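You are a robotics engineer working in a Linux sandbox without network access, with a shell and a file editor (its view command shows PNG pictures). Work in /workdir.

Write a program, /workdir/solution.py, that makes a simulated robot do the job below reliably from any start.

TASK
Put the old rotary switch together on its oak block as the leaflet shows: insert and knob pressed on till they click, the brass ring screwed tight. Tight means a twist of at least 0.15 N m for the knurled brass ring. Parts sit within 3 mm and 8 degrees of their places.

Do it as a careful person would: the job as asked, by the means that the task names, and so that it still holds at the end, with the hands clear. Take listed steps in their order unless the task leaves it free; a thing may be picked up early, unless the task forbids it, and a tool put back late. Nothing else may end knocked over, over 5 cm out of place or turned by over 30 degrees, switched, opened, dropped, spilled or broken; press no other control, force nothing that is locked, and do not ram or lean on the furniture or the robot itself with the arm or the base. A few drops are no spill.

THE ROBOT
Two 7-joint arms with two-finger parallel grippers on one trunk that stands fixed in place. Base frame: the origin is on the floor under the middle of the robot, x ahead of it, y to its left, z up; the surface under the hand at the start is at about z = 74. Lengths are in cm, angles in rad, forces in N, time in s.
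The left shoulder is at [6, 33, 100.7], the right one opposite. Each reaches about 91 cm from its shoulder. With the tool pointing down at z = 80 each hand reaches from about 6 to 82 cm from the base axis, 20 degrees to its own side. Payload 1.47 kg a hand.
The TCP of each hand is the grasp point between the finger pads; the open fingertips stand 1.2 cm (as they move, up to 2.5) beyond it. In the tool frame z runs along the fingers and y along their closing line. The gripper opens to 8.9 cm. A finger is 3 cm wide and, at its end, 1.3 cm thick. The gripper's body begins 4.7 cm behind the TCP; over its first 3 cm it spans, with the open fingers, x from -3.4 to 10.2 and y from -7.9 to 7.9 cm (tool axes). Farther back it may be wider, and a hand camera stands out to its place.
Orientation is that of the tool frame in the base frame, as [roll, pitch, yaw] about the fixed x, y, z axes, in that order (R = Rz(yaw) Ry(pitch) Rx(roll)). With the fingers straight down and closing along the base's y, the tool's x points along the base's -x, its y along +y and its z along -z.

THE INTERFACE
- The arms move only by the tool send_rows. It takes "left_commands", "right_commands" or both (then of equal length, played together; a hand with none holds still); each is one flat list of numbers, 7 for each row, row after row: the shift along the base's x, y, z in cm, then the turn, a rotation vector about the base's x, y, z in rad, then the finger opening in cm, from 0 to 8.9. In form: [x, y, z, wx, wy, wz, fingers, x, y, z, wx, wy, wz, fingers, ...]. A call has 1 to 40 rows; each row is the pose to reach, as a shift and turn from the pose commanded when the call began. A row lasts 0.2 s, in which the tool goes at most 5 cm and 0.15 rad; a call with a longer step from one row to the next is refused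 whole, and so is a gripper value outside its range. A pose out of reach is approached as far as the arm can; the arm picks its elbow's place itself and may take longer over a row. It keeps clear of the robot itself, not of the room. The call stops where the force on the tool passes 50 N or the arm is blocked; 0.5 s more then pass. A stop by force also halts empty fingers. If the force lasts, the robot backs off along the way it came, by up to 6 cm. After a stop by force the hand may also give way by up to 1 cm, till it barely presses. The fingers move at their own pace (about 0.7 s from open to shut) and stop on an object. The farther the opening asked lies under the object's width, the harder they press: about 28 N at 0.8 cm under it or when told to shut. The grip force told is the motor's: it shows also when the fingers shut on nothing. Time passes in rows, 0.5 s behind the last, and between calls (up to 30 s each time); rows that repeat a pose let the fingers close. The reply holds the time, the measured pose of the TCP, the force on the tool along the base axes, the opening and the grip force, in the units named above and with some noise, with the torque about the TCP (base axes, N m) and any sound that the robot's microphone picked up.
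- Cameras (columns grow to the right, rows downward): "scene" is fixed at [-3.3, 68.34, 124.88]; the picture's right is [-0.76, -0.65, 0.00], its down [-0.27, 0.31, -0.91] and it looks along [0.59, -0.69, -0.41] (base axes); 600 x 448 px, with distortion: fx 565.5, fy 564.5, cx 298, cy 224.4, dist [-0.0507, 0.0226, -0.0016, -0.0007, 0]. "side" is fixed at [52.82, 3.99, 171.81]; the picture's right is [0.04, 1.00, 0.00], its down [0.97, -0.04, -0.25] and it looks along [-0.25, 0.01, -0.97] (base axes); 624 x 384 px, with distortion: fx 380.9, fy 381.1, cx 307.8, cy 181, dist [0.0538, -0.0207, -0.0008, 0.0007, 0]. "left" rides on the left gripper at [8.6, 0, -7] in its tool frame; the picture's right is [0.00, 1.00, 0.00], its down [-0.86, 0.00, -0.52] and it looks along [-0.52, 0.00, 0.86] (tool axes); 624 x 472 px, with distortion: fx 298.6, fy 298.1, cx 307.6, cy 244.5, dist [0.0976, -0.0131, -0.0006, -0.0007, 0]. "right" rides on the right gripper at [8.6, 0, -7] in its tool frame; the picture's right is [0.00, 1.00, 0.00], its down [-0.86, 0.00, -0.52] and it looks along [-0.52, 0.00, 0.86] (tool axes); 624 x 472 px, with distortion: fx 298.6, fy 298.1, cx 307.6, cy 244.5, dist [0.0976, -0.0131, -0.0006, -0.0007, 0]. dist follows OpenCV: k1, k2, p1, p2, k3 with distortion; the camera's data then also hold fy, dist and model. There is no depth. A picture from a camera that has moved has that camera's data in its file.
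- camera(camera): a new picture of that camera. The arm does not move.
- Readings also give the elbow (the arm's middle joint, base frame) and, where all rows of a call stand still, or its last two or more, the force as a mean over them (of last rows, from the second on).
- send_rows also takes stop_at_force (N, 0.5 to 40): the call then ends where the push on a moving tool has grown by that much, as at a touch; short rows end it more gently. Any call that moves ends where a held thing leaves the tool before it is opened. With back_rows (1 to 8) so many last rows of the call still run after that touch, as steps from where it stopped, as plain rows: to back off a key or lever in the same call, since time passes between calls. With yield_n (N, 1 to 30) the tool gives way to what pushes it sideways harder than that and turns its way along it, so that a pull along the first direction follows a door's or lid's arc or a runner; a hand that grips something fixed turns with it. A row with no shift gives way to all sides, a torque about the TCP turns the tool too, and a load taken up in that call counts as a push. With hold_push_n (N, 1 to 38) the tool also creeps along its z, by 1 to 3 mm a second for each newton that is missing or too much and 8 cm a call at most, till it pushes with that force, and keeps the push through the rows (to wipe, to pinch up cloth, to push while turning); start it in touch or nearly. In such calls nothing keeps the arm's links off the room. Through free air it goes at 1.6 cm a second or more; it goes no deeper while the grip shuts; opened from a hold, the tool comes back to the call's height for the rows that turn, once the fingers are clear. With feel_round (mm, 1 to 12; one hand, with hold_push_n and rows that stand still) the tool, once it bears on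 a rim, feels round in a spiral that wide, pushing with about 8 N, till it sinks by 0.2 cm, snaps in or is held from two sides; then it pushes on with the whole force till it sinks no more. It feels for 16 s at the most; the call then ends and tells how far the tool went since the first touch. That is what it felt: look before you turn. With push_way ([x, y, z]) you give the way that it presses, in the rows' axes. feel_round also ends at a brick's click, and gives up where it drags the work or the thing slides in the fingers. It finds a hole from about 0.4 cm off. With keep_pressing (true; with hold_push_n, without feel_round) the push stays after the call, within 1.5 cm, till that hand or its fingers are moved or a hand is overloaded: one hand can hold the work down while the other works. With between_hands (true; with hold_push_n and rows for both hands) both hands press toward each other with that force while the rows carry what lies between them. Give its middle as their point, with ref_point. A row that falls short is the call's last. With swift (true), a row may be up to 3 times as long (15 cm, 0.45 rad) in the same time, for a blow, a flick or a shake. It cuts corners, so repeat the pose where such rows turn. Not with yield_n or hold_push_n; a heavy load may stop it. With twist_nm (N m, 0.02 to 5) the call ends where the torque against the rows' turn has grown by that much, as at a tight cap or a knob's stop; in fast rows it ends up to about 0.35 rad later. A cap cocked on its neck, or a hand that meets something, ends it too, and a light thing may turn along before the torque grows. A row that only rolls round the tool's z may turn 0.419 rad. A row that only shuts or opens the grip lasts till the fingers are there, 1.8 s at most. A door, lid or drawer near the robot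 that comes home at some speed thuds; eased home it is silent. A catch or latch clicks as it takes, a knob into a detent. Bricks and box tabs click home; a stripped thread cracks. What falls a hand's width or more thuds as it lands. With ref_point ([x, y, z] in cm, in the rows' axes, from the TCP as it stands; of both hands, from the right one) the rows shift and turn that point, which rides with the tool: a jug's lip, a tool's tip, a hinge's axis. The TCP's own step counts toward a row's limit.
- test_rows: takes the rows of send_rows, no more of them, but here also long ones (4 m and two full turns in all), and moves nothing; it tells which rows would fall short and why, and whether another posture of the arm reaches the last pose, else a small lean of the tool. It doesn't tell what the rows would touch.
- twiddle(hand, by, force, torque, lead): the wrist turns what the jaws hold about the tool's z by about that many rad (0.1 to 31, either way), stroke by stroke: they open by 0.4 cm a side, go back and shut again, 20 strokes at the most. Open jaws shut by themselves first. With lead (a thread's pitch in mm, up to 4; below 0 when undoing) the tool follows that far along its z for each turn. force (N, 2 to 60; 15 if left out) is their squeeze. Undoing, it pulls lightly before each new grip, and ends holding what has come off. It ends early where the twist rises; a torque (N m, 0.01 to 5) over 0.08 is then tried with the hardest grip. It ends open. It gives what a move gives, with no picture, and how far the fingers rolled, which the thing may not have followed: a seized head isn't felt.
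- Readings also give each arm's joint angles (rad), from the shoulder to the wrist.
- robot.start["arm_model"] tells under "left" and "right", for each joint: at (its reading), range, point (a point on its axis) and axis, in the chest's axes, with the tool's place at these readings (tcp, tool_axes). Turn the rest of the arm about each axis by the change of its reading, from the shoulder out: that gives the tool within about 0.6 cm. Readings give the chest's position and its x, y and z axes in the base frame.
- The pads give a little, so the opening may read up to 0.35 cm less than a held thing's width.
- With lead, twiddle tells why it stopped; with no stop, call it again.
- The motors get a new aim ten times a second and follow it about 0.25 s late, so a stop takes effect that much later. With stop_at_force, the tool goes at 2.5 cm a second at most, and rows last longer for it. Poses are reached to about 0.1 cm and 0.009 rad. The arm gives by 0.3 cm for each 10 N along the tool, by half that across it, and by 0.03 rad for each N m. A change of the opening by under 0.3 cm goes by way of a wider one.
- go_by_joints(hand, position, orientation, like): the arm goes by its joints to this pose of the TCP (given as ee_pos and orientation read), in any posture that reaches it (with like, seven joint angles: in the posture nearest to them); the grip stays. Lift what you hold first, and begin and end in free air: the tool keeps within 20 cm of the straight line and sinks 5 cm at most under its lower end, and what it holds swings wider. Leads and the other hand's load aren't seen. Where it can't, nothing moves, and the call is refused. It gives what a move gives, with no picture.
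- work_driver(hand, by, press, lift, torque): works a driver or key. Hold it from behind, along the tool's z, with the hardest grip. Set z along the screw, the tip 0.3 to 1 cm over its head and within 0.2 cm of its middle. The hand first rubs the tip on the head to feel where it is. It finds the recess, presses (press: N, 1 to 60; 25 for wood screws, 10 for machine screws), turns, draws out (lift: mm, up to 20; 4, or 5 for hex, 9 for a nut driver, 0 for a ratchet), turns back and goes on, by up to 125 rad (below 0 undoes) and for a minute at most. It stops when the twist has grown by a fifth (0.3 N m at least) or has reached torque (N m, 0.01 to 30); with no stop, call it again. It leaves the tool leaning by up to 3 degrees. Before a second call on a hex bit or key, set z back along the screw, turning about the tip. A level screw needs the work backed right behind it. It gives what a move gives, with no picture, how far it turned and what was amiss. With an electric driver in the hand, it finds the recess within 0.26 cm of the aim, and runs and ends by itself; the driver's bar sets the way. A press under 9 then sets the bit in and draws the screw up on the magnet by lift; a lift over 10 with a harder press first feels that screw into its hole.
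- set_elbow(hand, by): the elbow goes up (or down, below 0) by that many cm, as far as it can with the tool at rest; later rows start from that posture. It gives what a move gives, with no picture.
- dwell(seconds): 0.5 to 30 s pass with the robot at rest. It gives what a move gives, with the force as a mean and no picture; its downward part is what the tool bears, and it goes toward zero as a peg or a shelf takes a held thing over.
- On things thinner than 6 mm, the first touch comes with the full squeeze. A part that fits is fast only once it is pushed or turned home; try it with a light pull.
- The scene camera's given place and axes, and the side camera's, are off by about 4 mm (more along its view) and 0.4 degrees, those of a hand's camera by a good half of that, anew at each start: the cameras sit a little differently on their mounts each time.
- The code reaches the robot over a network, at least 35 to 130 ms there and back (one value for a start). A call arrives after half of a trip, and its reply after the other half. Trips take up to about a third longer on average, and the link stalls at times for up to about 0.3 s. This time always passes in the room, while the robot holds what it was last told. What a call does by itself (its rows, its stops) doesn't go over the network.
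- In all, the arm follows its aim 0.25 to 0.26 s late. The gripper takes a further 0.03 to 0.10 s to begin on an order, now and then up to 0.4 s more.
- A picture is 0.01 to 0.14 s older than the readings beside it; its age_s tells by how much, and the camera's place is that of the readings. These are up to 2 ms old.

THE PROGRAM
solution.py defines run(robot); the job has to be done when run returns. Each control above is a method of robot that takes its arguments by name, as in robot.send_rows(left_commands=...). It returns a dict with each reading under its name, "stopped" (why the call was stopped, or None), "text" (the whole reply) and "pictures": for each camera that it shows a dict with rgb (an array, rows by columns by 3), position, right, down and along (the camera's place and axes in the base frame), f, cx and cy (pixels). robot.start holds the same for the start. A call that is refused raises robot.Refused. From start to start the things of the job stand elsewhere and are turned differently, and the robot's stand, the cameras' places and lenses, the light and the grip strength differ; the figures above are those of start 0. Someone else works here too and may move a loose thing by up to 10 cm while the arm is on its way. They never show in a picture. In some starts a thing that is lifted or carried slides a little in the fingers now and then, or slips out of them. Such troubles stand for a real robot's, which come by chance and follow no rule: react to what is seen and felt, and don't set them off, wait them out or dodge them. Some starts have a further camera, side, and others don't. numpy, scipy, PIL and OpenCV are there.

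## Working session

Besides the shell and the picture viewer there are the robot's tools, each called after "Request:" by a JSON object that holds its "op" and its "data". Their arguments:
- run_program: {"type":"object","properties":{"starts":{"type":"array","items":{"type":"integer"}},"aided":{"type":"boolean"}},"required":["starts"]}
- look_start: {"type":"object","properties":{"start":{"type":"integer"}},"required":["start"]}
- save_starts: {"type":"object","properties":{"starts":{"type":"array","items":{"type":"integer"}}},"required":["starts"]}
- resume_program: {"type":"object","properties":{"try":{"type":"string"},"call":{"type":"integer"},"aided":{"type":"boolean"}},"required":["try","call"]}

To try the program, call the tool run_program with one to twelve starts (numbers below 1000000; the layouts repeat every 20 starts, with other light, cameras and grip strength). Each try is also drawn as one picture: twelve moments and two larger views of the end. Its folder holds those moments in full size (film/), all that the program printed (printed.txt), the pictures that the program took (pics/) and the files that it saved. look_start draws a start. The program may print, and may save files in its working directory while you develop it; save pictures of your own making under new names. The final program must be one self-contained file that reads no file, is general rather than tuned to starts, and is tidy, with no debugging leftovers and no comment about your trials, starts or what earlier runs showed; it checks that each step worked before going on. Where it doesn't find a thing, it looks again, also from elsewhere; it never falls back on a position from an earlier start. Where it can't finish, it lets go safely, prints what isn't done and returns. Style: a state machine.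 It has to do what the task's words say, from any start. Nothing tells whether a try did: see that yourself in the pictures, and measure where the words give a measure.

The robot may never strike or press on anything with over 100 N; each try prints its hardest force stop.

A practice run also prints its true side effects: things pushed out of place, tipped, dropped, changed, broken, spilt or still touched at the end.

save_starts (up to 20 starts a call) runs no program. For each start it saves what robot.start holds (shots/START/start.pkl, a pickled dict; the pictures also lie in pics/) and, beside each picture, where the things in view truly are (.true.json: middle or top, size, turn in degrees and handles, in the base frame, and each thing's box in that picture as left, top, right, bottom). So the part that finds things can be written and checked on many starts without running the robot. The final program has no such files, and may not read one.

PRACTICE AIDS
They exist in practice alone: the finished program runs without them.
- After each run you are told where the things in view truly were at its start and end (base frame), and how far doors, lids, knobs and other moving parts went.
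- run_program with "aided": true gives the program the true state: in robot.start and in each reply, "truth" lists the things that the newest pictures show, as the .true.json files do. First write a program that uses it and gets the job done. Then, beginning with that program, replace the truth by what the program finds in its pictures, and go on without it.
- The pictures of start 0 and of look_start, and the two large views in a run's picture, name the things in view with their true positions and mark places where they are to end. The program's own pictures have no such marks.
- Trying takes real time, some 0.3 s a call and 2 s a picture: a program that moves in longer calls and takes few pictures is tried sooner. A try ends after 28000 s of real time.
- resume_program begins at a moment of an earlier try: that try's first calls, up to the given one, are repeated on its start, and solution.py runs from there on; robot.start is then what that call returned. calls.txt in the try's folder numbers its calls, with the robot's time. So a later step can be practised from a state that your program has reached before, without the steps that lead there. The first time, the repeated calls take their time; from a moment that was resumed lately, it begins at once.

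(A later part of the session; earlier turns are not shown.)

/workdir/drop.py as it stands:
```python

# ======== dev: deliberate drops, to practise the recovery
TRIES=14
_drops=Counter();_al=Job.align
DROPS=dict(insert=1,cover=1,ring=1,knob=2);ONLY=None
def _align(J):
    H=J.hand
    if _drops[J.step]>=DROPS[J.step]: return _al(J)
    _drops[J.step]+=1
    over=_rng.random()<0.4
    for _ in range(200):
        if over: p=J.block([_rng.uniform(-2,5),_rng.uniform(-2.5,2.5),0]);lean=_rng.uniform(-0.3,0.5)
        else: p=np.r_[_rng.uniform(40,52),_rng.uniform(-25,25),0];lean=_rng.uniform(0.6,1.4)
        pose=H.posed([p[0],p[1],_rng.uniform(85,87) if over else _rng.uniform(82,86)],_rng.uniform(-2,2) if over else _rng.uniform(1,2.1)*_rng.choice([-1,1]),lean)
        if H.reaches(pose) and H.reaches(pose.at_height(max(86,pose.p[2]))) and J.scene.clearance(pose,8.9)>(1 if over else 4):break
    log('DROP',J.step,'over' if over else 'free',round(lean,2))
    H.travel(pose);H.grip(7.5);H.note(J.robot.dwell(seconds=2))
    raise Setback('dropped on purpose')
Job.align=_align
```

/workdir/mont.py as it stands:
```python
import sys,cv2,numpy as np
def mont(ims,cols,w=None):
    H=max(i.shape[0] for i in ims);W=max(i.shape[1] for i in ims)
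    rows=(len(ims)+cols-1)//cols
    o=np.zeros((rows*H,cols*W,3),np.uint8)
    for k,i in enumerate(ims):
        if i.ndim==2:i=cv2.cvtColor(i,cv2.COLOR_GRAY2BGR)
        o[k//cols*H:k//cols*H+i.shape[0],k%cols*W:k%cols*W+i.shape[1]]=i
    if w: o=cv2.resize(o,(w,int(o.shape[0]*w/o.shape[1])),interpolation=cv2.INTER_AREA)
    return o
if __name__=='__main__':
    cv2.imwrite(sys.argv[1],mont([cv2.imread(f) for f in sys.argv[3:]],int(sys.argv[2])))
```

```bash
cd /workdir && cat src/c_scene.py
```

```text
# ---------------------------------------------------------------- what is known of the table

TALLEST = 27.5
HALF_WIDTH = 55.0
LEAN_BACK = np.array([0.4, 0.0, 0.0])


def turn_to_holes(view, insert):
    """Turn the insert so that its holes lie on dark spots in white, with the brass terminals between them."""
    holes, terminals = box((-1.51, 1.51), (0,), (1.58,)), box((0,), (-1.55, 1.55), (1.9,))
    beside = box((-1.42, 1.42), (-0.52, 0.52), (1.58,))

    def likeness(pose):
        dark, white, brass = (view.sample(pose(points), {"insert": pose}) for points in (holes, beside, terminals))
        return np.nan_to_num(white[0] - dark[0] + 2 * (brass[2] - dark[2]), nan=-np.inf)

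    return max((upright(insert.p, yaw) for yaw in np.arange(0, np.pi, 0.05)), key=likeness)


def lacks_hole(view, bodies):
    """Whether the place of the bare block's dark hole shows plain wood, as when the block is seen wrong way round."""
    hole_, wood = (view.sample(bodies["block"](points), bodies)[0]
                   for points in (box((-0.15, 0.15), (-0.15, 0.15), (2,)), box((-1, 0, 1), (-1.6, 1.6), (2,))))
    return hole_ > 0.4 * wood


class Scene:
    """Where the things were last seen, which of them are on the block, and where the table is bare."""

    def __init__(self):
        self.bodies, self.stack, self.missing = {}, ["block"], set(SHAPES)
        self.bare = np.zeros(GRID.shape[:2], bool)
        self.room = np.zeros(self.bare.shape, np.float32)
        self.ends = np.array([-HALF_WIDTH, HALF_WIDTH])

    @property
    def present(self):
        return {name: pose for name, pose in self.bodies.items() if name not in self.missing or name in self.stack}

    def on_axis(self, height):
        return self.bodies["block"].shifted(UP * height)

    def sits(self, name, height):
        """Whether a part was measured upright at this height, where nothing but the switch can hold it."""
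        return abs(self.bodies[name].p[2] - TABLE - height) < 0.22 and self.bodies[name].tilt < 0.1

    def lose(self, name):
        self.missing.add(name)
        self.stack = [other for other in self.stack if other != name]

    def put_on(self, name, height):
        self.bodies[name] = self.on_axis(height)
        self.missing.discard(name)
        self.stack += [name] * (name not in self.stack)

    def note_table(self, view):
        """Extend the map of the distance to anything tall or unseen; small islands on the table are low things."""
        self.bare |= view.plan(0) == COLOUR["table"]
        near_edge = GRID[..., 0] < 30
        blocked = cv2.morphologyEx((~self.bare & ~near_edge).astype(np.uint8), cv2.MORPH_OPEN, disc(5.5 / CELL))
        blocked |= cv2.dilate(blocked, disc(1.5 / CELL)) & ~self.bare
        outside, inside = (cv2.distanceTransform(area, cv2.DIST_L2, 5) for area in (1 - blocked, blocked))
        self.room = (outside - inside) * CELL
        across = GRID[0, self.bare[abs(GRID[:, 0, 0] - 45) < 13].mean(0) > 0.3, 1]
        self.ends = np.clip([across.min(initial=0) - 2, across.max(initial=0) + 2], -HALF_WIDTH, HALF_WIDTH)

    def room_at(self, points):
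        cells = np.clip(np.round((points[..., :2] - CORNER) / CELL).astype(int), 0, np.array(self.bare.shape) - 1)
        return self.room[cells[..., 0], cells[..., 1]]

    def headroom(self, tool, opening):
        """The hand's distance from tall things and walls. The leaflet leans back, so there is more room higher up."""
        balls = hand_balls(opening)
        centres, radii = tool(balls[:, :3]), balls[:, 3]
        heights = centres[:, 2] - TABLE
        beside = self.room_at(centres - np.outer(heights, LEAN_BACK))
        walls = ((centres[:, 1:2] - self.ends) * (1, -1)).min(1)
        return float((np.minimum(np.maximum(beside, heights - TALLEST), walls) - radii).min())

    def clearance(self, tool, opening, but=()):
        """The hand's distance from tall things and from the block and the parts."""
        balls = hand_balls(opening)
        gaps = [(piece.distance((pose.inverse() @ tool)(balls[:, :3])) - balls[:, 3]).min()
                for name, pose in self.present.items() if name not in but for piece in SHAPES[name] if piece.solid]
        return min([self.headroom(tool, opening) - 1, *gaps])

    def in_sight(self, eye, point, but):
        screens = [(SHAPES[name], pose) for name, pose in self.present.items() if name not in but]
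        return not screened(eye, point[None], screens)[0]

    def group(self, name):
        return self.stack if name == "block" else [name]

    def judge(self, view, name, guess, span, freedom=None):
        """Fit a thing from a guess and rate the result by its edges and its colours."""
        names = self.group(name)
        rough = name == "block" and not view.hand.calibrated
        freedom = freedom or (ROUGHLY_LEVEL if rough else LEVEL)
        bodies, quality = fit([view], names, {**self.present, **guess}, span, freedom)
        if name == "insert" and quality > 0.5:
            bodies[name] = turn_to_holes(view, bodies[name])
            bodies, quality = fit([view], names, bodies, 0.15, freedom)
        if names == ["block"] and lacks_hole(view, bodies):
            quality /= 2
        score = float(min(quality, view.agreement(names, bodies) + 0.1))
        sunk = UP * (TABLE - bodies[name].p[2]) * rough
        return score, {n: bodies[n].shifted(sunk) for n in names}

    def accept(self, name, results, least=0.55):
        score, bodies = max(results, key=lambda result: result[0], default=(0.0, {}))
        if score > least:
            self.bodies.update(bodies)
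            self.missing.discard(name)
        return score > least

    def fits_near(self, view, name, span=0.7, carried=()):
        """Rated fits of a thing near its last place."""
        results = []
        for turn in (0, -0.1, 0.1) if name == "block" else (0,):
            motion = about(self.bodies[name].p, UP * turn)
            guess = dict(carried, **{n: motion @ self.bodies[n] for n in self.group(name)})
            results.append(self.judge(view, name, guess, span))
            if results[-1][0] > 0.8:
                break
        return results

    def fits_anywhere(self, view, name):
        """Good fits of a thing that stands on the table, from all over the picture."""
        group, yaws, turns = {name: Pose()}, [0.0], [0.0]
        if name == "block":
            middle = upright([-4.2, 0, 0])
            group = {n: middle @ self.bodies[name].inverse() @ self.bodies[n] for n in self.stack[1:]}
            group, yaws, turns = {name: middle, **group}, np.arange(0, np.pi, 0.1), [0, np.pi]
        elif name == "knob":
            yaws, turns = np.arange(0, np.pi, 0.26), [0, -0.5, 0.5]
        results = []
        for x, y, yaw in candidates(view.plan(1.0 if name == "ring" else 1.7), group, yaws):
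            for turn in turns:
                guess = {n: upright([x, y, TABLE], yaw + turn) @ pose for n, pose in group.items()}
                results.append(self.judge(view, name, guess, 1.0))
            if max(score for score, _ in results) > 0.85:
                break
        if name != "block" and "block" not in self.missing:
            results = [result for result in results if self.gap_to_block([result[1][name].p + UP]) > 0.5]
        return [result for result in results if result[0] > 0.7]

    def follow(self, view, name, **options):
        """Measure a thing near its last place. Returns whether it is there."""
        return self.accept(name, self.fits_near(view, name, **options))

    def search(self, view, name):
        """Measure a thing near its last place, or else wherever it stands. Returns whether it was found."""
        results = [] if name in self.missing else self.fits_near(view, name)
        if all(score < 0.8 for score, _ in results):
            results += self.fits_anywhere(view, name)
        return self.accept(name, results)

    def gap_to_block(self, points):
        local = self.bodies["block"].inverse()(points)
        return min(piece.distance(local).min() for piece in SHAPES["block"] if piece.solid)

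    def search_stack(self, view, name):
        """Look for a part on the switch's axis, between its entry and its rest. Returns whether it is there."""
        heights = np.linspace(PARTS[name].seat, PARTS[name].entry, 5)
        results = [self.judge(view, name, {name: self.on_axis(height)}, 0.4, STACKED) for height in heights]
        return self.accept(name, results, 0.6)

    def strays(self, view, name, near):
        """The patches on the table that may be a part lying anyhow; the nearer and the fitter in size, the earlier."""
        size = ConvexHull(CLOUDS[name]).area / 5
        others = {other: pose for other, pose in self.present.items() if other != name}
        patches = [patch for patch in view.patches(name, others) if 0.25 < patch.area / size < 2.5
                   and self.room_at(patch.place) > 0 and patch.place[0] > 18
                   and self.ends[0] < patch.place[1] < self.ends[1]]
        return sorted(patches, key=lambda patch: abs(np.log(patch.area / size))
                      + np.log(3 + np.linalg.norm((patch.place - near)[:2])))

    def search_anyhow(self, views, name, spot):
        """Look for a part near a spot in any attitude, in pictures from several sides. Returns whether it is there."""
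        patches = [patch for view in views for patch in self.strays(view, name, spot)[:1]
                   if np.linalg.norm(patch.place - spot) < 8]
        results = []
        for guess in attitudes(name, patches) if len(patches) > 1 else ():
            if name == "ring" and guess.tilt > np.pi / 2:
                guess = guess @ RING_TURNED_OVER
            bodies, quality = fit(views, [name], {**self.present, name: guess}, 0.4, FREE)
            colour = np.sort([view.agreement([name], bodies) for view in views])[-2:].mean()
            pose = bodies[name]
            cloud = pose(CLOUDS[name])
            low = cloud[:, 2].min() - TABLE
            if min(low, self.gap_to_block(cloud)) < -0.5 or low > 0.6 and self.gap_to_block(cloud - UP * low) > 0.5:
                continue
            if name == "ring" and name in self.bodies and pose.R[:, 2] @ self.bodies[name].R[:, 2] < -0.7:
                pose = pose @ RING_TURNED_OVER
            if pose.tilt < 0.1:
                pose = upright([*pose.p[:2], TABLE if low < 0.6 else pose.p[2]], pose.yaw)
            results.append((min(quality, float(colour) + 0.15), {name: pose}))
        return self.accept(name, results, 0.7)
```

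```bash
cd /workdir && cat src/d_hand.py
```

```text
# ---------------------------------------------------------------- the arms

CRUISE = TABLE + 12
ABOVE_ALL = TABLE + 31
WRIST_RANGE = 2.85
GIVE = np.array([0.015, 0.015, 0.03])


class Setback(Exception):
    """A step did not go as planned."""


class Hand:
    """One arm with its gripper and camera. The aim is the commanded pose, which the readings show with some play."""

    def __init__(self, robot, name, scene, sounds):
        self.robot, self.name, self.scene, self.sounds, self.reading = robot, name, scene, sounds, robot.start
        self.side = 1 if name == "left" else -1
        self.model = robot.start["arm_model"][name]
        self.chest = Pose(robot.start["chest position"], np.transpose(robot.start["chest axes"]))
        self.limits = np.array(self.model["range"]) + (0.1, -0.1)
        self.limits[4:6] = (-1.6, 1.6), (0.15, 2.6)  # keep the wrist from flipping
        self.shoulder = self.chest(self.model["point"][0])
        self.aim, self.asked = self.pose, min(8.9, self.opening)
        picture = robot.start["pictures"][name]
        axes = Rotation.from_matrix(np.c_[picture["right"], picture["down"], picture["along"]]).as_matrix()
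        self.mount, self.calibrated = self.pose.inverse() @ Pose(picture["position"], axes), False
        self.refused = []

    def read(self, what):
        return np.array(self.reading[f"{self.name}_{what}"], float)

    @property
    def pose(self):
        return Pose(self.read("ee_pos"), Rotation.from_euler("xyz", self.read("orientation")).as_matrix())

    @property
    def opening(self):
        return float(self.read("opening"))

    @property
    def push(self):
        return float(self.read("contact_force")[2])

    @property
    def twist(self):
        return float(self.read("wrist_torque")[2])

    @property
    def holding(self):
        return self.opening > self.asked + 0.6

    def holds(self, width):
        return self.holding and abs(self.opening - width) < 0.4

    def distance(self, p):
        return float(np.linalg.norm((p - self.shoulder)[:2]))

    def bearing(self, p):
        return float(np.arctan2(p[1] - self.shoulder[1], p[0] - self.shoulder[0]))

    def wrist(self, pose):
        """The last joint's angle for a pose: 0 with the camera facing back from beyond the hand."""
        return wrap(pose.yaw - self.bearing(pose.p) - np.pi)

    def posed(self, p, wrist, lean=0.0):
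        return pointing_down(p, self.bearing(p) + np.pi + wrist, lean)

    def viewing(self, spot, wrist, lean, distance):
        """The pose whose camera has a spot in the middle of its picture."""
        pose = self.posed(spot, wrist, lean)
        return pose.shifted(spot - pose(self.mount([0, 0, distance])))

    @property
    def parking(self):
        return self.posed([*self.shoulder[:2] + (20, 6 * self.side), ABOVE_ALL], 0.0)

    def forward(self, joints):
        """The tool's pose and the elbow's place at these joint angles."""
        links = [self.chest]
        for point, axis, turn in zip(self.model["point"], self.model["axis"], joints - self.model["at"]):
            links.append(links[-1] @ about(point, np.multiply(axis, turn)))
        tool = Pose(self.model["tcp"], np.transpose(self.model["tool_axes"]))
        return links[-1] @ tool, links[3](self.model["point"][3])

    def posture(self, pose):
        """Joint angles for a pose with the elbow up and, for the walls' sake, inside the shoulder; and their error."""
        def miss(joints):
            tool, elbow = self.forward(joints)
            outward = np.logaddexp(0, self.side * (elbow[1] - self.shoulder[1]) + 2)
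            return np.r_[tool.p - pose.p, 30 * rotvec(tool.R @ pose.R.T), 0.1 * joints[2], 0.03 * outward]

        guess = [-self.side * self.bearing(pose.p), 0.4, 0, 1.8, 0, 0.95, self.side * self.wrist(pose)]
        found = least_squares(miss, guess, method="lm", ftol=1e-3, max_nfev=160)
        return found.x, abs(found.fun[:6]).max() + abs(found.x - np.clip(found.x, *self.limits.T)).max()

    def reaches(self, pose):
        """Whether the arm can take this pose, clear of itself and of the other hand where that one parks."""
        joint, camera = pose([0, 0, -24.7]), pose(self.mount.p)
        stretch = np.hypot(self.distance(joint) - 7.6, joint[2] - self.shoulder[2])
        other = self.parking.p[:2] * (1, -1)
        return (stretch < 62 and self.distance(joint) > 17 and self.distance(camera) > 13
                and min(np.linalg.norm(point[:2] - other) for point in (pose.p, joint)) > 19
                and abs(self.wrist(pose)) < WRIST_RANGE
                and all(np.linalg.norm((camera - bad(self.mount.p))[:2]) > 3 for bad in self.refused)
                and self.posture(pose)[1] < 0.03)

    def choose(self, poses, merit):
        """The pose of most merit among those that the arm reaches, also from above."""
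        for pose in sorted(poses, key=merit, reverse=True):
            if self.reaches(pose) and self.reaches(pose.at_height(max(pose.p[2], CRUISE + 2))):
                return pose
        raise Setback("out of reach")

    def look(self):
        return View(self.robot.camera(camera=self.name)["pictures"][self.name], self, self.pose, self.opening)

    def note(self, reply):
        """Take in a reply. Returns whether a stop came that was asked for; any other stop is a setback."""
        self.reading, stop = reply, reply["stopped"]
        for line in reply["text"].splitlines():
            if line.startswith("heard"):
                self.sounds.update(re.findall(r"[a-z]+", line))
        if stop:
            self.aim = self.pose.shifted(-GIVE * self.read("contact_force"))
            if "asked" not in stop:
                raise Setback(stop)
        return bool(stop)

    def send(self, rows, **options):
        """Play rows of a shift and a turn each. Returns whether a touch or a twist ended them early."""
        flat = [float(value) for row in rows for value in (*row, self.asked)]
        if self.note(self.robot.send_rows(**{self.name + "_commands": flat}, **options)):
            return True
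        aim = Pose(self.aim.p + rows[-1][:3], rot(rows[-1][3:]) @ self.aim.R)
        gap = self.pose.p - GIVE * self.read("contact_force") - aim.p
        share = 1.0 if "hold_push_n" in options or np.linalg.norm(gap) > 0.6 else 0.4
        self.aim = Pose(aim.p + share * gap, rot(share * rotvec(self.pose.R @ aim.R.T)) @ aim.R)
        return False

    def move(self, goal, step=3.0, **options):
        """A short straight move."""
        whole = np.r_[goal.p - self.aim.p, rotvec(goal.R @ self.aim.R.T)]
        count = min(int(max(np.linalg.norm(whole[:3]) / step, np.linalg.norm(whole[3:]) / 0.13)) + 1, 38)
        return self.send([whole * min(1, k / count) for k in range(1, count + 3)], **options)

    def rise(self, z, step=3.0):
        if self.aim.p[2] < z - 0.3:
            self.move(self.aim.at_height(z), step)

    def roll(self, angle, step=0.4, **options):
        count = int(abs(angle) / step) + 1
        return self.send([np.r_[0, 0, 0, UP * angle * min(1, k / count)] for k in range(1, count + 3)], **options)

    def press(self, force):
        self.send([np.zeros(6)] * 5, hold_push_n=force)

    def settle(self, goal, within):
        """The arm lands a little differently each time: ask for the pose until it is near enough."""
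        for _ in range(8):
            if np.linalg.norm((goal.p - self.pose.p)[:2]) < within:
                break
            self.move(goal)

    def grip(self, opening):
        self.asked = float(np.clip(opening, 0, 8.9))
        self.send([np.zeros(6)] * 2)

    def stations(self, corners, spacing):
        """Poses at most this far apart along corners that are given as (x, y, z, wrist, lean)."""
        poses = []
        for a, b in zip(corners, corners[1:]):
            count = int(np.ceil(np.linalg.norm((b - a) * (1, 1, 1, 6, 25)) / spacing))
            poses += [self.posed(c[:3], *c[3:]) for c in np.linspace(a, b, count + 1)[1:]]
        return poses

    def travel(self, goal):
        """Go up, across and down on the lowest clear way, barely leaning; the wrist turns under way, first or last."""
        joint = self.side * self.read("joint angles")[6]
        ways = []
        for level in np.linspace(CRUISE, ABOVE_ALL, 4):
            start, end = (pose.at_height(max(pose.p[2], level)) for pose in (self.aim, goal))
            first = np.r_[start.p, joint + wrap(self.wrist(start) - joint), start.lean]
            last = np.r_[end.p, self.wrist(end), end.lean]
            a, b = (np.r_[corner[:4], corner[4] * (abs(corner[4]) < 0.38)] for corner in (first, last))
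            ways += [[first, a, *via, b, last] for via in ([], [np.r_[a[:3], b[3:]]], [np.r_[b[:3], a[3:]]])]
        ways.sort(key=lambda way: -min([2.5] + [self.scene.headroom(at, self.opening) for at in self.stations(way, 2)]))
        way = next((way for way in ways if all(self.posture(at)[1] < 0.1 for at in self.stations(way, 13))), None)
        if way is None:
            raise Setback("out of reach")
        self.rise(way[0][2])
        try:
            for pose in self.stations(way, 13):
                self.swing(pose)
        except (Setback, self.robot.Refused):
            self.refused = self.refused[-3:] + [goal]
            raise
        if goal.p[2] < self.aim.p[2] - 0.3:
            self.move(goal)

    def swing(self, pose):
        self.note(self.robot.go_by_joints(hand=self.name, position=pose.p.tolist(), like=self.posture(pose)[0].tolist(),
                                          orientation=Rotation.from_matrix(pose.R).as_euler("xyz").tolist()))
        self.aim = pose
```

```bash
cd /workdir && cat src/e_job.py
```

```text
# ---------------------------------------------------------------- the job

HOVER = 9.2
TRIES, VISITS = 14, 40

PITCH = 0.1
FREE_TURNS = 5.75
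STROKE = 4.2
TIGHT, FIRM = 0.17, 0.28


class State(Enum):
    SURVEY = auto()
    LOCATE = auto()
    CALIBRATE = auto()
    GRASP = auto()
    REGRIP = auto()
    DRAG = auto()
    SET_DOWN = auto()
    ALIGN = auto()
    SEAT = auto()
    INSPECT = auto()
    SCREW = auto()
    TIGHTEN = auto()
    PROVE = auto()
    CHECK = auto()
    RECOVER = auto()
    STOP = auto()


class Job:
    """The state machine: each state is a method that does a step, checks it and returns the next state."""

    def __init__(self, robot):
        self.robot, self.scene, self.sounds = robot, Scene(), Counter()
        self.hands = [Hand(robot, name, self.scene, self.sounds) for name in ("left", "right")]
        self.hand = None
        self.steps = ["insert", "cover", "ring", "screw", "knob", "check"]
        self.setbacks, self.visits, self.doubts = Counter(), Counter(), []
        self.held = None  # the part's pose in the fingers
        self.put_back = None  # the hand's lean at which the held part is to go back on the table
        self.astray = False  # the part may lie anyhow
        self.released = False  # the part was let go on the switch
        self.turns, self.proofs = 0.0, []

    def run(self):
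        state = State.SURVEY
        while state is not State.STOP and self.setbacks[self.step] < TRIES and self.visits[self.step, state] < VISITS:
            self.visits[self.step, state] += 1
            try:
                state = getattr(self, state.name.lower())()
            except (Setback, self.robot.Refused) as reason:
                print(f"{self.step}: {reason}")
                self.setbacks[self.step] += 1
                state = State.RECOVER
        self.let_go()
        left = self.doubts + self.steps
        print("Not done: " + ", ".join(left) if left else "The switch is put together.")

    @property
    def step(self):
        return self.steps[0]

    @property
    def clicks(self):
        return self.sounds["snap"] - self.sounds["pop"]

    @property
    def block(self):
        return self.scene.bodies["block"]

    def advance(self):
        self.steps.pop(0)
        self.released = False
        return State.LOCATE if self.steps else State.STOP

    # -- finding things

    def survey(self):
        for hand in self.hands:
            self.take_stock(View(self.robot.start["pictures"][hand.name], hand, hand.pose, hand.opening))
        for hand in self.hands:
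            hand.swing(hand.aim)  # draws the elbow in
            hand.travel(hand.parking)
            self.take_stock(hand.look())
        return State.LOCATE

    def take_stock(self, view):
        self.scene.note_table(view)
        for name in sorted(self.scene.missing):
            if name != self.step or not (self.astray or self.held):
                self.scene.search(view, name)

    def use(self, hand):
        if self.hand not in (None, hand):
            self.hand.travel(self.hand.parking)
        self.hand = hand

    def sight(self, name):
        """Measure a thing in a new picture, wherever it is in it."""
        view = self.hand.look()
        if not self.scene.search(view, name):
            self.scene.missing.add(name)
            raise Setback(f"the {name} is not in sight")
        return view

    def lookouts(self, name):
        """Hands and poses to look from: at the thing's last place first, then all over the table."""
        spots = [(40, 0), (40, -28), (40, 28), (58, -25), (58, 25), (28, 0)]
        if name in self.scene.bodies:
            spots.insert(0, self.scene.bodies[name].p[:2])
        for wrists in ((2.5, -2.5), (1.2, -1.2, 0.0)):
            for spot in (np.r_[spot, TABLE] for spot in spots):
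                hands = [self.hand] if self.held else \
                    sorted(self.hands, key=lambda hand: hand.distance(spot) - 15 * (hand is self.hand))
                for wrist in wrists:
                    poses = [(hand, hand.viewing(spot, wrist, 0, 44)) for hand in hands]
                    yield from [(hand, pose) for hand, pose in poses
                                if hand.reaches(pose) and self.scene.headroom(pose, hand.opening) > 1][:1]

    def look_round(self, spot):
        """Pictures of a spot from several sides."""
        hand, views = self.hand, []
        hand.grip(8.9)
        for wrist, lean in ((2.5, 0), (1.5, 0.35), (0.5, 0), (1.2, -0.25)):
            poses = [hand.viewing(spot, side * wrist, lean, distance)
                     for side in (hand.side, -hand.side) for distance in (21, 25)]
            poses = [pose for pose in poses if hand.reaches(pose) and self.scene.clearance(pose, hand.opening) > 1]
            if poses:
                hand.travel(poses[0])
                views.append(hand.look())
        return views

    def find(self, name):
        """Look for a missing thing from place to place; for a part, also examine the patches of its colour."""
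        scene, lookouts, tried = self.scene, self.lookouts(name), []
        while name in scene.missing:
            hand, pose = next(lookouts, (None, None))
            if hand is None:
                self.setbacks[self.step] += TRIES // 2
                self.astray = False
                raise Setback(f"the {name} is nowhere to be seen")
            self.use(hand)
            hand.travel(pose)
            view = hand.look()
            self.take_stock(view)
            patches = scene.strays(view, name, scene.bodies.get(name, pose).p) if name in PARTS else []
            for spot in (patch.place for patch in patches[:2]):
                if name in scene.missing and sum(np.linalg.norm(spot - other) < 3 for other in tried) < 2:
                    tried.append(spot)
                    self.use(max(self.hands, key=lambda hand: (self.within_reach(hand, spot), hand.calibrated)))
                    views = self.look_round(spot)
                    if len(views) > 1 and scene.search_anyhow(views, name, spot):
                        self.astray = False

    def within_reach(self, hand, p):
        return hand.reaches(hand.posed([*p[:2], CRUISE + 2], 0.0))

    def locate(self):
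        """Make sure of the things for this step, and choose the hand."""
        if self.put_back is not None:
            return State.SET_DOWN
        needed = ["block"] + [self.step] * (self.step in PARTS and not self.released and not self.held)
        for name in needed:
            self.find(name)
        if not self.held:
            places = [self.scene.bodies[name].p for name in needed]
            coming = [self.block.p] + [pose.p for pose in self.scene.present.values()]
            self.use(max(self.hands, key=lambda hand: ([self.within_reach(hand, p) for p in reversed(places)],
                                                       hand.calibrated, -max(map(hand.distance, coming)))))
        if not self.within_reach(self.hand, self.block.p):
            if not self.held and len(needed) == 1:
                raise Setback("the block is out of reach")
            self.put_back = 0.0 if self.held else None
            return State.SET_DOWN if self.held else State.GRASP
        if not self.hand.calibrated and not self.held:
            return State.CALIBRATE
        if self.step not in PARTS:
            return State[self.step.upper()]
        return State.INSPECT if self.released else State.ALIGN if self.held else State.GRASP

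    def calibrate(self):
        """Find how the camera sits on the gripper, from pictures of the block taken from several sides."""
        hand, mount, views = self.hand, self.hand.mount, self.look_round(self.block([1.5, 0, 2]))
        for view in views:
            self.scene.search(view, "block")
        bodies, quality = fit(views, self.scene.stack, self.scene.present, 1.0, calibrate=True)
        if quality < 0.85:
            hand.mount = mount
            self.scene.missing.add("block")
            raise Setback("the pictures of the block disagree")
        self.scene.bodies.update(bodies)
        hand.calibrated = True
        return State.LOCATE

    # -- moving the parts

    def best_pose(self, p, yaws, opening, but):
        """Of the tool poses with these yaws at a place, the one with room, a view of the tips and an easy wrist."""
        hand, scene = self.hand, self.scene

        def merit(pose):
            room = min(2.0, scene.clearance(pose, opening, but))
            sees = room > 0.1 and scene.in_sight(pose(hand.mount.p), pose([0, 0, 2.4]), but)
            return room + 2 * sees - 0.2 * abs(abs(hand.wrist(pose)) - 1.9)

        return hand.choose([pointing_down(p, yaw) for yaw in yaws], merit)

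    def grasp_pose(self):
        part, body = PARTS[self.step], self.scene.bodies[self.step]
        keyed = {"insert": np.pi / 2 + np.linspace(-0.6, 0.6, 5), "knob": [0.0]}
        yaws = np.add.outer([body.yaw, body.yaw + np.pi], keyed.get(self.step, np.arange(0, np.pi, 0.2))).ravel()
        return self.best_pose(body.p + UP * (part.tip + fingertip(part.width)), yaws, part.width + 2, [self.step])

    def grasp(self):
        hand, name, part, bodies = self.hand, self.step, PARTS[self.step], self.scene.bodies
        hand.grip(part.width + 2)
        for _ in range(3):
            goal, expected = self.grasp_pose(), bodies[name]
            if expected.tilt > 0.1 or self.scene.clearance(goal, part.width + 2, [name]) < 0.1:
                return State.REGRIP
            hand.travel(goal.at_height(max(goal.p[2] + 6, CRUISE + 2)))
            self.sight(name)
            shift, turn = bodies[name].p - expected.p, wrap(bodies[name].yaw - expected.yaw, np.pi) * part.keyed
            if np.linalg.norm(shift) < 1.5 and abs(turn) < 0.3:
                break
        else:
            raise Setback(f"the {name} does not keep still")
        goal = pointing_down(goal.p + shift, goal.yaw + turn)
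        hand.move(goal.at_height(max(goal.p[2] + 3, CRUISE - 3)))
        if hand.move(goal, 0.5, stop_at_force=4):
            raise Setback("the fingers met something")
        hand.settle(goal, 0.1)
        view = hand.look()
        if not self.scene.follow(view, name, span=0.4) and self.scene.in_sight(view.camera.p, bodies[name].p, [name]):
            raise Setback(f"the {name} is not between the fingers")
        hand.grip(part.width - 1.5)
        if not hand.holds(part.width):
            raise Setback(f"the fingers did not close on the {name}")
        return self.lift()

    def regrip(self):
        """Take a part that lies askew or hemmed in, in order to set it down better."""
        hand, name = self.hand, self.step
        for goal, width, lean in regrips(name, self.scene.bodies[name]):
            stages = ((goal, 1.2), (goal, 0), (goal.shifted(2 * UP), 1.2), (goal.at_height(CRUISE), 1.2))
            if all(self.scene.clearance(pose, width + play, [name]) > 0.1 for pose, play in stages) \
                    and hand.reaches(goal) and hand.reaches(goal.at_height(CRUISE)):
                break
        else:
            return State.DRAG
        hand.grip(width + 1.2)
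        hand.travel(goal.at_height(CRUISE))
        hand.settle(goal.at_height(CRUISE), 0.1)
        if hand.move(goal, 0.4, stop_at_force=4) and hand.pose.p[2] > goal.p[2] + 0.3:
            raise Setback("the fingers met something")
        hand.grip(0)
        if not hand.holding:
            raise Setback(f"the fingers did not close on the {name}")
        self.put_back = lean
        return self.lift()

    def drag(self):
        """Pull a part that cannot be taken away from the block, with the shut fingers on its top."""
        hand, name = self.hand, self.step
        cloud = self.scene.bodies[name](CLOUDS[name])
        away = self.block.R[:, 1] * np.sign(self.block.inverse()(cloud.mean(0))[1])
        top = np.r_[cloud.mean(0)[:2], cloud[:, 2].max() + fingertip(0)]
        goal = self.best_pose(top + 0.9 * away, self.block.yaw + np.arange(0, 2 * np.pi, np.pi / 4), 0, [name])
        if self.scene.gap_to_block(cloud) < 3 and self.scene.clearance(goal, 0, [name]) > -0.1:
            hand.grip(0)
            hand.travel(goal.at_height(CRUISE))
            if hand.move(goal.shifted(-0.7 * UP), 0.2, stop_at_force=3):
                hand.move(hand.aim.shifted(4 * away), 0.3)
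        raise Setback(f"there was no room to take the {name}")

    def lift(self):
        hand = self.hand
        self.held = hand.pose.inverse() @ self.scene.bodies[self.step]
        self.scene.lose(self.step)
        hand.rise(hand.aim.p[2] + 1.5, 0.5)
        hand.rise(CRUISE)
        return State.LOCATE

    def measure_held(self, view):
        """Measure the part in the fingers, where it may have slid down."""
        name, tool, best = self.step, view.tool, 0.4
        if not self.hand.holds(PARTS[name].width):
            raise Setback(f"the {name} has left the fingers")
        guesses = [tool @ self.held.shifted([0, -self.held.p[1], slide]) for slide in (0, 0.4, 0.8, 1.2)]
        for guess in guesses:
            bodies, quality = fit([view], [name], {name: guess}, 0.25, IN_HAND, tool.R)
            if quality > best + 0.03:
                best, self.held = quality, tool.inverse() @ bodies[name]

    def carrying(self, foot, yaw):
        """The tool pose with this yaw that brings the held part's foot to a place."""
        tool = pointing_down([0, 0, 0], yaw)
        return tool.shifted(foot - tool(self.held.p))

    def set_down(self):
        """Put the held part on a free spot of the table, if possible in the middle where both hands reach."""
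        hand, name, scene, lean = self.hand, self.step, self.scene, self.put_back
        hanging = -(pointing_down([0, 0, 0], 0, lean) @ self.held)(CLOUDS[name])[:, 2].min()
        height = TABLE + max(hanging, reach_down(hand.opening, lean) + 0.2)
        poses = [hand.posed([x, y, height], wrist, lean)
                 for x in range(34, 56, 4) for y in range(-32, 33, 4) for wrist in (-2.0, -1.3, 1.3, 2.0)]
        goal = hand.choose(poses, lambda pose: min(5, scene.clearance(pose, 8.9), scene.clearance(pose, 0))
                           - 0.3 * max(0, abs(pose.p[1]) - 12) - 0.1 * abs(pose.p[0] - 45)
                           - 0.02 * np.linalg.norm(pose.p - hand.aim.p))
        hand.travel(goal.at_height(CRUISE))
        hand.move(goal.shifted(2.5 * UP))
        hand.move(goal.shifted(-0.4 * UP), 0.2, stop_at_force=3)
        if hand.pose.p[2] > goal.p[2] + 1.8:
            raise Setback(f"found no footing for the {name}")
        scene.bodies[name] = hand.pose @ self.held
        self.held, self.put_back, self.astray = None, None, True
        hand.grip(hand.opening + 2)
        hand.rise(CRUISE)
        return State.LOCATE

    def turn_to_fit(self):
        return wrap(self.block.yaw - (self.hand.pose @ self.held).yaw, np.pi) * PARTS[self.step].keyed

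    def align(self):
        """Bring the part just over its place, measuring it and the block in the same pictures."""
        hand, part, axis = self.hand, PARTS[self.step], self.block.p
        yaws = hand.pose.yaw + self.turn_to_fit() + np.arange(0, 2 * np.pi, np.pi if part.keyed else 0.2)
        yaw = self.best_pose(axis + UP * (part.rest + self.held.p[2]), yaws, part.width + 1.5, self.scene.stack).yaw
        hand.travel(self.carrying(axis + UP * HOVER, yaw))
        hand.move(self.carrying(axis + UP * min(HOVER, part.entry + 3), yaw))
        for within in (0.3, 0.06):
            view = hand.look()
            self.measure_held(view)
            if not self.scene.follow(view, "block", carried={self.step: hand.pose @ self.held}):
                self.scene.missing.add("block")
                raise Setback("the block is not under the hand")
            goal = self.carrying(self.block.p + UP * (part.entry + 0.5), hand.pose.yaw + self.turn_to_fit())
            hand.move(goal, 1.5)
            hand.settle(goal, within)
        return State.SEAT

    def seat(self):
        """Lower the part till it bears, nudging it past lead-ins, and press a keyed one till it clicks."""
        hand, name, part = self.hand, self.step, PARTS[self.step]
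        home, snaps = hand.aim.at_height(TABLE + part.rest + self.held.p[2]), self.sounds["snap"]
        for _ in range(3):
            touched = hand.move(home.shifted(-0.5 * UP), 0.15, stop_at_force=4)
            if not touched or hand.pose.p[2] < home.p[2] + 0.4:
                break
            hand.move(hand.aim.shifted(-0.4 * UP), 0.07)
            if hand.push > 4:
                break
        if name == "ring" and not touched:
            self.held, self.put_back = self.held @ RING_TURNED_OVER, 0.0
            raise Setback("the ring slides over its thread, so it is upside down")
        if hand.pose.p[2] > home.p[2] + 0.4 or not touched:
            raise Setback(f"the {name} did not go on")
        for _ in range(8 * part.keyed):
            if self.sounds["snap"] == snaps and hand.push < 15:
                hand.move(hand.aim.shifted(-0.15 * UP), 0.1)
        if part.keyed and self.sounds["snap"] == snaps:
            raise Setback(f"the {name} did not click")
        hand.grip(part.width + 1.6)
        self.held, self.released = None, True
        self.scene.put_on(name, part.rest)
        return State.INSPECT

    def inspect(self):
        """See that the part sits where it should; if one picture leaves a doubt, look from all sides."""
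        name, part, scene = self.step, PARTS[self.step], self.scene
        self.hand.rise(CRUISE + 1)
        scene.put_on(name, part.rest)
        if not (scene.search_stack(self.sight("block"), name) and scene.sits(name, part.rest)):
            scene.lose(name)
            self.astray = True
            self.find(name)
        if scene.sits(name, part.rest):
            scene.put_on(name, part.rest)
            return self.advance()
        print(f"{name}: it does not sit in its place")
        if name == "ring" and scene.sits(name, part.seat):
            scene.bodies[name] = scene.bodies[name] @ RING_TURNED_OVER
        self.released = False
        return State.LOCATE

    # -- the ring

    def grip_ring(self, wrist):
        """Close the fingers round the ring, clear of the cover, with the wrist at this angle."""
        hand, scene, ring = self.hand, self.scene, PARTS["ring"]
        height = TABLE + ring.seat + 0.45 + fingertip(ring.width)
        scene.put_on("ring", max(ring.seat, ring.rest - PITCH * self.turns))
        if hand.asked != ring.width + 1.3:
            hand.grip(ring.width + 1.3)
        if np.linalg.norm(self.block.at_height(height).p - hand.aim.p) < 1:
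            hand.roll(wrist - hand.wrist(hand.aim))
        else:
            hand.travel(hand.posed(self.block.at_height(CRUISE).p, wrist))
            self.sight("block")
            if np.linalg.norm((self.block.p - hand.aim.p)[:2]) > 1:
                raise Setback("the block has moved")
            if hand.move(hand.posed(self.block.at_height(height).p, wrist), 0.5, stop_at_force=4):
                raise Setback("the fingers met something")
        if not scene.follow(hand.look(), "block"):
            raise Setback("the ring is not between the fingers")
        goal = hand.posed(self.block.at_height(height).p, wrist)
        hand.move(goal)
        hand.settle(goal, 0.1)
        hand.grip(0)
        if not hand.holds(ring.width):
            raise Setback("the fingers did not close on the ring")

    def screw(self):
        """Run the ring down by one long, light stroke, stopping short of its seat so that the block does not turn."""
        hand = self.hand
        if self.turns > FREE_TURNS - 0.1:
            return State.TIGHTEN
        self.grip_ring(STROKE / 2)
        try:
            hand.roll(-min(STROKE, (FREE_TURNS - self.turns) * 2 * np.pi), 0.35, hold_push_n=3, twist_nm=0.1)
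        finally:
            self.turns += (STROKE / 2 - hand.wrist(hand.pose)) / (2 * np.pi)
        hand.grip(PARTS["ring"].width + 1.3)
        return State.SCREW

    def release_ring(self):
        self.hand.press(1)
        self.hand.grip(PARTS["ring"].width + 1.3)
        self.hand.rise(CRUISE)

    def tighten(self):
        """One slow stroke up to a firm twist, pushing down hard so that the block stays put."""
        hand, twists, push = self.hand, [0.0], 22
        self.grip_ring(STROKE / 2)
        hand.press(push)
        while len(twists) < 32 and np.mean(twists[-2:]) < FIRM and sum(twist > TIGHT for twist in twists) < 5:
            hand.roll(-0.1, 0.06, hold_push_n=push)
            twists.append(hand.twist)
        self.release_ring()
        self.turns += 0.5
        if len(twists) == 32:
            raise Setback("the ring still turns freely")
        return State.PROVE

    def prove(self):
        """Under a hard push the fingers slide onto the cover and rub on it. So measure the twist under a light one."""
        hand, twists, push = self.hand, [0.0, 0.0], 10
        clear = TABLE + PARTS["ring"].seat + fingertip(PARTS["ring"].width) + 0.1
        self.grip_ring(STROKE / 2 - 0.25 * (len(self.proofs) % 3))
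        hand.press(push)
        while len(twists) < 14 and sorted(twists)[-2] < TIGHT:
            hand.roll(-0.04, hold_push_n=push)
            if hand.pose.p[2] < clear:
                break
            twists.append(hand.twist)
        self.release_ring()
        self.proofs.append(np.mean(sorted(twists)[-2:]))
        if max(self.proofs) < TIGHT:
            if len(self.proofs) < 6:
                return State.PROVE if len(self.proofs) % 2 else State.TIGHTEN
            self.doubts.append(f"the ring's twist (only {max(self.proofs):.2f} N m was felt)")
        self.sight("block")
        return self.advance()

    # -- the clicks

    def press_on(self, height, opening):
        """Press the fingertips on the switch at this height over the table, across the knob's wing."""
        hand = self.hand
        hand.grip(opening)
        yaws = hand.bearing(self.block.p) + np.arange(0.5, 2 * np.pi, 0.5)
        hand.travel(self.best_pose(self.block.p + UP * 14, yaws, opening, ()))
        self.sight("block")
        place = self.block.p + UP * (height + fingertip(opening))
        goal = self.best_pose(place, self.block.yaw + np.array([0, np.pi]), opening, self.scene.stack)
        hand.travel(goal.at_height(CRUISE + 1))
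        hand.settle(goal.at_height(CRUISE + 1), 0.12)
        if hand.move(goal.shifted(-0.7 * UP), 0.25, stop_at_force=4):
            hand.move(hand.aim.shifted(-0.3 * UP), 0.1)
        hand.move(hand.aim.shifted(UP), 0.3)
        hand.rise(CRUISE + 1)

    def check(self):
        """Work on the ring or the knob can spring the insert from its pins: press it home again by the cover."""
        self.press_on(PARTS["ring"].seat, PARTS["ring"].width + 1.1)
        if self.clicks < 2 and self.setbacks[self.step]:
            self.press_on(PARTS["knob"].seat + 2.5, 0)
        if self.clicks < 2:
            self.setbacks[self.step] += TRIES // 4
            raise Setback("a part was heard to come loose and has not clicked again")
        return self.advance()

    # -- when things go wrong

    def back_off(self):
        """Get back into free air, with the part if it is still in the fingers."""
        hand = self.hand
        if self.held and not hand.holding:
            self.scene.bodies[self.step] = hand.pose @ self.held
            self.held, self.put_back, self.astray = None, None, True
        if not self.held:
            hand.grip(hand.opening + 1.5)
        hand.rise(CRUISE + 1)

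    def recover(self):
        """Trust a loose part's place no longer, and take a fresh grip on a held one that keeps failing."""
        if self.hand is None:
            return State.SURVEY
        self.back_off()
        if self.held and self.put_back is None and self.setbacks[self.step] % 3 == 2:
            self.put_back = 0.0
        if self.step in PARTS and not self.released and self.step not in self.scene.missing:
            self.scene.lose(self.step)
            self.astray = True
        return State.LOCATE

    def let_go(self):
        """Put down what is held and take the hand away."""
        for _ in range(3 if self.hand else 0):
            try:
                self.back_off()
                if self.held:
                    self.put_back = self.put_back or 0.0
                    self.set_down()
                self.hand.travel(self.hand.parking)
                return
            except (Setback, self.robot.Refused) as reason:
                print(f"letting go: {reason}")


def run(robot):
    Job(robot).run()
```

```bash
cd /workdir && cat dev.py drop.py ev.py vv.py xp.py; ls; ls runs 2>/dev/null | tail -5
```

```text
# ======== dev logging
import pickle,sys,builtins,time,traceback
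_LOG=open('log.txt','w',buffering=1)
def log(*a):builtins.print(*a,file=_LOG)
def print(*a):builtins.print(*a);log('!!',*a)
NAMES={'oak switch block':'block','porcelain switch insert':'insert','round switch cover':'cover','knurled brass ring':'ring','cream wing knob':'knob'}
Pose.__repr__=lambda s:f"<{np.round(s.p,2).tolist()} {np.degrees(s.yaw):.1f}>"
def true_poses(r):
    o={}
    for t in r.get('truth') or []:
        if t['name'] in NAMES:
            n=NAMES[t['name']];a=np.radians(t['yaw']);c=np.array(t['centre'],float);c[2]=t['foot_top_z'][0]
            if n=='block': c[:2]-=4.3*np.array([np.cos(a),np.sin(a)])
            o[n]=upright(c,a);o[n].tl=t['tilt']
    return o
JOB=[None];NPIC=[0]
def who():
    f=sys._getframe(2);o=[]
    while f and len(o)<2:
        if f.f_code.co_name not in('send','note','_note','_look','look','run','_st','<listcomp>','<genexpr>','<lambda>'):o.append(f.f_code.co_name)
        f=f.f_back
    return '<'.join(o)
def show(tag,H):
    r=H.reading;J=JOB[0]
    extra=[l.split(';')[0] for l in r['text'].split('\n') if not l.startswith(('left_','right_','chest','time','left joints','right joints'))]
    T=true_poses(r);tr=''
    st=J.steps[0] if J.steps else ''
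    for n in ['block']+(['insert','ring'] if st=='screw' else [st]):
        if n in T:
            q=T[n];tr+=f" {n}={np.round(q.p,2).tolist()}/{np.degrees(q.yaw):.0f}/{q.tl}"
            if n==st and np.linalg.norm(q.p-H.pose.p)<7:tr+=f" inhand={np.round(H.pose.inverse()(q.p),2).tolist()}"
    p=H.pose
    log(f"  [{r['time']:.0f}] {H.name[0]} {tag} {np.round(p.p,2).tolist()} y{np.degrees(p.yaw):.0f} F{H.read('contact_force').tolist()} Tz{H.read('wrist_torque')[2]} o{H.opening} g{H.read('grip_force'):.0f} E{np.round(H.read('elbow')).astype(int).tolist()} j{H.read('joint angles')[6]:.1f}{tr}",'|' if extra else '',*extra)
_n0,_v0,_a0,_j0,_m0,_fit0=Hand.note,View.__init__,Scene.accept,Job.__init__,Job.measure_held,fit
def _note(H,reply):
    w=who()
    try:return _n0(H,reply)
    finally:show(w,H)
def _view(v,picture,H,tool,opening):
    _v0(v,picture,H,tool,opening);tag=f'v{NPIC[0]:03d}';NPIC[0]+=1;J=JOB[0]
    pickle.dump(dict(jpg=None,rgb=picture['rgb'],f=v.f[0],fy=v.f[1],cx=v.centre[0],cy=v.centre[1],dist=v.dist,tool=(tool.p,tool.R),mount=(H.mount.p,H.mount.R),opening=opening,hand=H.name,truth=H.reading.get('truth'),who=who(),
        bodies={k:(b.p,b.R) for k,b in J.scene.bodies.items()},stack=list(J.scene.stack),missing=set(J.scene.missing),held=J.held and (J.held.p,J.held.R),step=J.steps[0] if J.steps else None),open(tag+'.pkl','wb'))
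    log('  LOOK',tag,who())
def _accept(S,name,results,least=0.55):
    ok=_a0(S,name,results,least);T=true_poses(JOB[0].hand.reading if JOB[0].hand else JOB[0].robot.start)
    e=f" err={np.round(S.bodies[name].p-T[name].p,2).tolist()}/{np.degrees(wrap(S.bodies[name].yaw-T[name].yaw,np.pi)):.0f}" if ok and name in T else ''
    log('  SEE',sys._getframe(1).f_code.co_name,name,ok,sorted((round(s,2) for s,_ in results),reverse=True)[:3],S.bodies[name] if ok else '',e);return ok
def _held(J,*a):
    _m0(J,*a);log('  HELD',J.held)
def fit(views,names,bodies,*a,**k):
    m=views[0].hand.mount if views else None
    b,q=_fit0(views,names,bodies,*a,**k);c=sys._getframe(1).f_code.co_name
    if c!='judge':log('  FIT',c,names[0],round(q,2),b[names[0]],*([np.round((m.inverse()@views[0].hand.mount).p,2),len(views)] if k.get('calibrate') else []))
    return b,q
def _init(J,robot):_j0(J,robot);JOB[0]=J
Hand.note,View.__init__,Scene.accept,Job.__init__,Job.measure_held=_note,_view,_accept,_init,_held
def _wrapstate(n):
    f=getattr(Job,n)
    def _st(J):
        log('==',n.upper(),J.steps[0],f'clicks {J.clicks} turns {J.turns:.2f}');return f(J)
    setattr(Job,n,_st)
for _s in State:
    if hasattr(Job,_s.name.lower()):_wrapstate(_s.name.lower())
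_run0=run
def run(robot):
    t=time.time()
    try:_run0(robot)
    except Exception:print(traceback.format_exc()[-1200:])
    J=JOB[0];print('sounds',dict(J.sounds),'real',round(time.time()-t),'sim',max(h.reading['time'] for h in J.hands),'pics',NPIC[0])
TRIES=10

# ======== dev: deliberate drops, to practise the recovery
TRIES=14
_drops=Counter();_al=Job.align
DROPS=dict(insert=1,cover=1,ring=1,knob=2);ONLY=None
def _align(J):
    H=J.hand
    if _drops[J.step]>=DROPS[J.step]: return _al(J)
    _drops[J.step]+=1
    over=_rng.random()<0.4
    for _ in range(200):
        if over: p=J.block([_rng.uniform(-2,5),_rng.uniform(-2.5,2.5),0]);lean=_rng.uniform(-0.3,0.5)
        else: p=np.r_[_rng.uniform(40,52),_rng.uniform(-25,25),0];lean=_rng.uniform(0.6,1.4)
        pose=H.posed([p[0],p[1],_rng.uniform(85,87) if over else _rng.uniform(82,86)],_rng.uniform(-2,2) if over else _rng.uniform(1,2.1)*_rng.choice([-1,1]),lean)
        if H.reaches(pose) and H.reaches(pose.at_height(max(86,pose.p[2]))) and J.scene.clearance(pose,8.9)>(1 if over else 4):break
    log('DROP',J.step,'over' if over else 'free',round(lean,2))
    H.travel(pose);H.grip(7.5);H.note(J.robot.dwell(seconds=2))
    raise Setback('dropped on purpose')
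Job.align=_align
import sys,re
run=sys.argv[1];a=int(sys.argv[2]) if len(sys.argv)>2 else 0;b=int(sys.argv[3]) if len(sys.argv)>3 else 10**9
pat=re.compile(r'^(!!|DROP|== (REGRIP|SET_DOWN|DRAG|GRASP|ALIGN|INSPECT|CALIB))|search_anyhow|grip<(regrip|set_down)|move<(regrip|set_down|drag)')
last=None
for i,l in enumerate(open(f'runs/{run}/log.txt')):
    if a<=i<b and pat.search(l):
        l=re.sub(r' E\[[^]]*\] j\S+','',l.strip());l=re.sub(r'block=\S+ \S+ \S+','',l);l=re.sub(r'clicks.*','',l);l=re.sub(r' Tz\S+','',l).replace(', ',',')
        l=re.sub(r'stopped in row (\d+) \(\w+ hand\): the (\w+).*',r'STOP\1:\2',l)
        print(i,l[:190])
"""vv.py RUN tags... : picture with outlines + colour classes"""
import sys,pickle,numpy as np,cv2,sol as M,off
from mont import mont
PAL=np.array([(60,120,60),(255,255,255),(170,220,230),(30,90,170),(30,30,90),(0,200,230),(200,60,0),(0,0,0)],np.uint8)
def load(run,tag):
    v=off.loadv(M,f'runs/{run}/v{int(tag):03d}.pkl');v.rgb=v.d['rgb'];v.hand.calibrated=True
    S=M.Scene();S.bodies={k:M.Pose(*b) for k,b in v.d['bodies'].items()};S.stack=v.d['stack'];S.missing=v.d['missing']
    v.held=v.d['held'] and M.Pose(*v.d['held'])
    return v,S
if __name__=='__main__':
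    ims=[];cls='-c' in sys.argv;A=[a for a in sys.argv[2:] if a!='-c']
    for t in A:
        v,S=load(sys.argv[1],t);im=np.ascontiguousarray(v.rgb[...,::-1]);B=S.present
        if v.held:B[v.d['step']]=v.tool@v.held
        for n in B:
            for q in v.outline(n,B,5)[1]:cv2.circle(im,tuple(np.round(q).astype(int).tolist()),0,(255,0,255),-1)
        cv2.putText(im,t+' '+v.d['who'],(5,18),0,.6,(0,255,255),1)
        ims+=[im]+([PAL[v.colours]] if cls else [])
    cv2.imwrite('tmp/g.png',mont(ims,min(len(ims),4 if len(ims)>4 else 2),1600 if len(ims)>4 else None))
import numpy as np
NAMES={'oak switch block':'B','porcelain switch insert':'I','round switch cover':'C','knurled brass ring':'R','cream wing knob':'K'}
class X:
    def __init__(s,robot,hand,op):
        s.r,s.h,s.op=robot,hand,op;s.show('start',robot.start)
    def show(s,tag,r):
        h=s.h;s.last=r
        T=' '.join(f"{NAMES[t['name']]}{t['foot_top_z'][0]}/{t['yaw']:.0f}"+(f"/t{t['tilt']}" if t['tilt'] else '') for t in r.get('truth') or [] if t['name'] in NAMES)
        heard=[l for l in r['text'].split('\n') if l.startswith('heard')]
        print(tag,r[h+'_ee_pos'][2],'F',r[h+'_contact_force'],'Tz',r[h+'_wrist_torque'][2],T,*heard,(r.get('stopped') or '')[:50])
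        return r
    def go(s,tag,d,n=1,rest=1,**k):
        d=np.r_[d,np.zeros(6)][:6]
        rows=[[*(d*min(1,(i+1)/n)),s.op] for i in range(n+rest)]
        return s.show(tag,s.r.send_rows(**{s.h+'_commands':[float(v) for r in rows for v in r]},**k))
    def grip(s,op):
        s.op=op;return s.go('grip',[0,0,0],1)
    def truth(s,n):
        for t in s.last.get('truth') or []:
            if NAMES.get(t['name'])==n:return t
    def centre(s):
        for _ in range(3):
            d=np.array(s.truth('I')['centre'][:2])-s.truth('K')['centre'][:2]
            print('off',d.round(2),s.truth('I')['centre'],s.truth('K')['centre'])
            if np.abs(d).max()<0.05:break
            s.go('ctr',[*d,0],1,2)
    def down(s,lim,step=0.1):
        for i in range(25):
            r=s.go('dn',[0,0,-step])
            if r[s.h+'_contact_force'][2]>lim:break
__pycache__
al.py
build.sh
core.py
dbg.py
dev.py
drop.py
ev.py
exp1.py
exp2.py
exp3.py
exp4.py
exp5.py
exp6.py
exp7.py
exp8.py
fit0.py
g0.py
groups.py
lib0.py
lint.py
log.py
mk.sh
mont.py
off.py
pics
pr.sh
runs
shots
sl.py
slides.py
sol.py
solution.py
src
src_032
st.py
start0
t1.py
t10.py
t11.py
t12.py
t13.py
t14.py
t15.py
t16.py
t17.py
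t2.py
t3.py
t4.py
t5.py
t6.py
t7.py
t8.py
t9.py
ta.py
tk.py
tmp
tr.py
vv.py
xl.py
xp.py
xq.py
zz.py
038_start207
038_start208
038_start209
038_start210
039_start208
```

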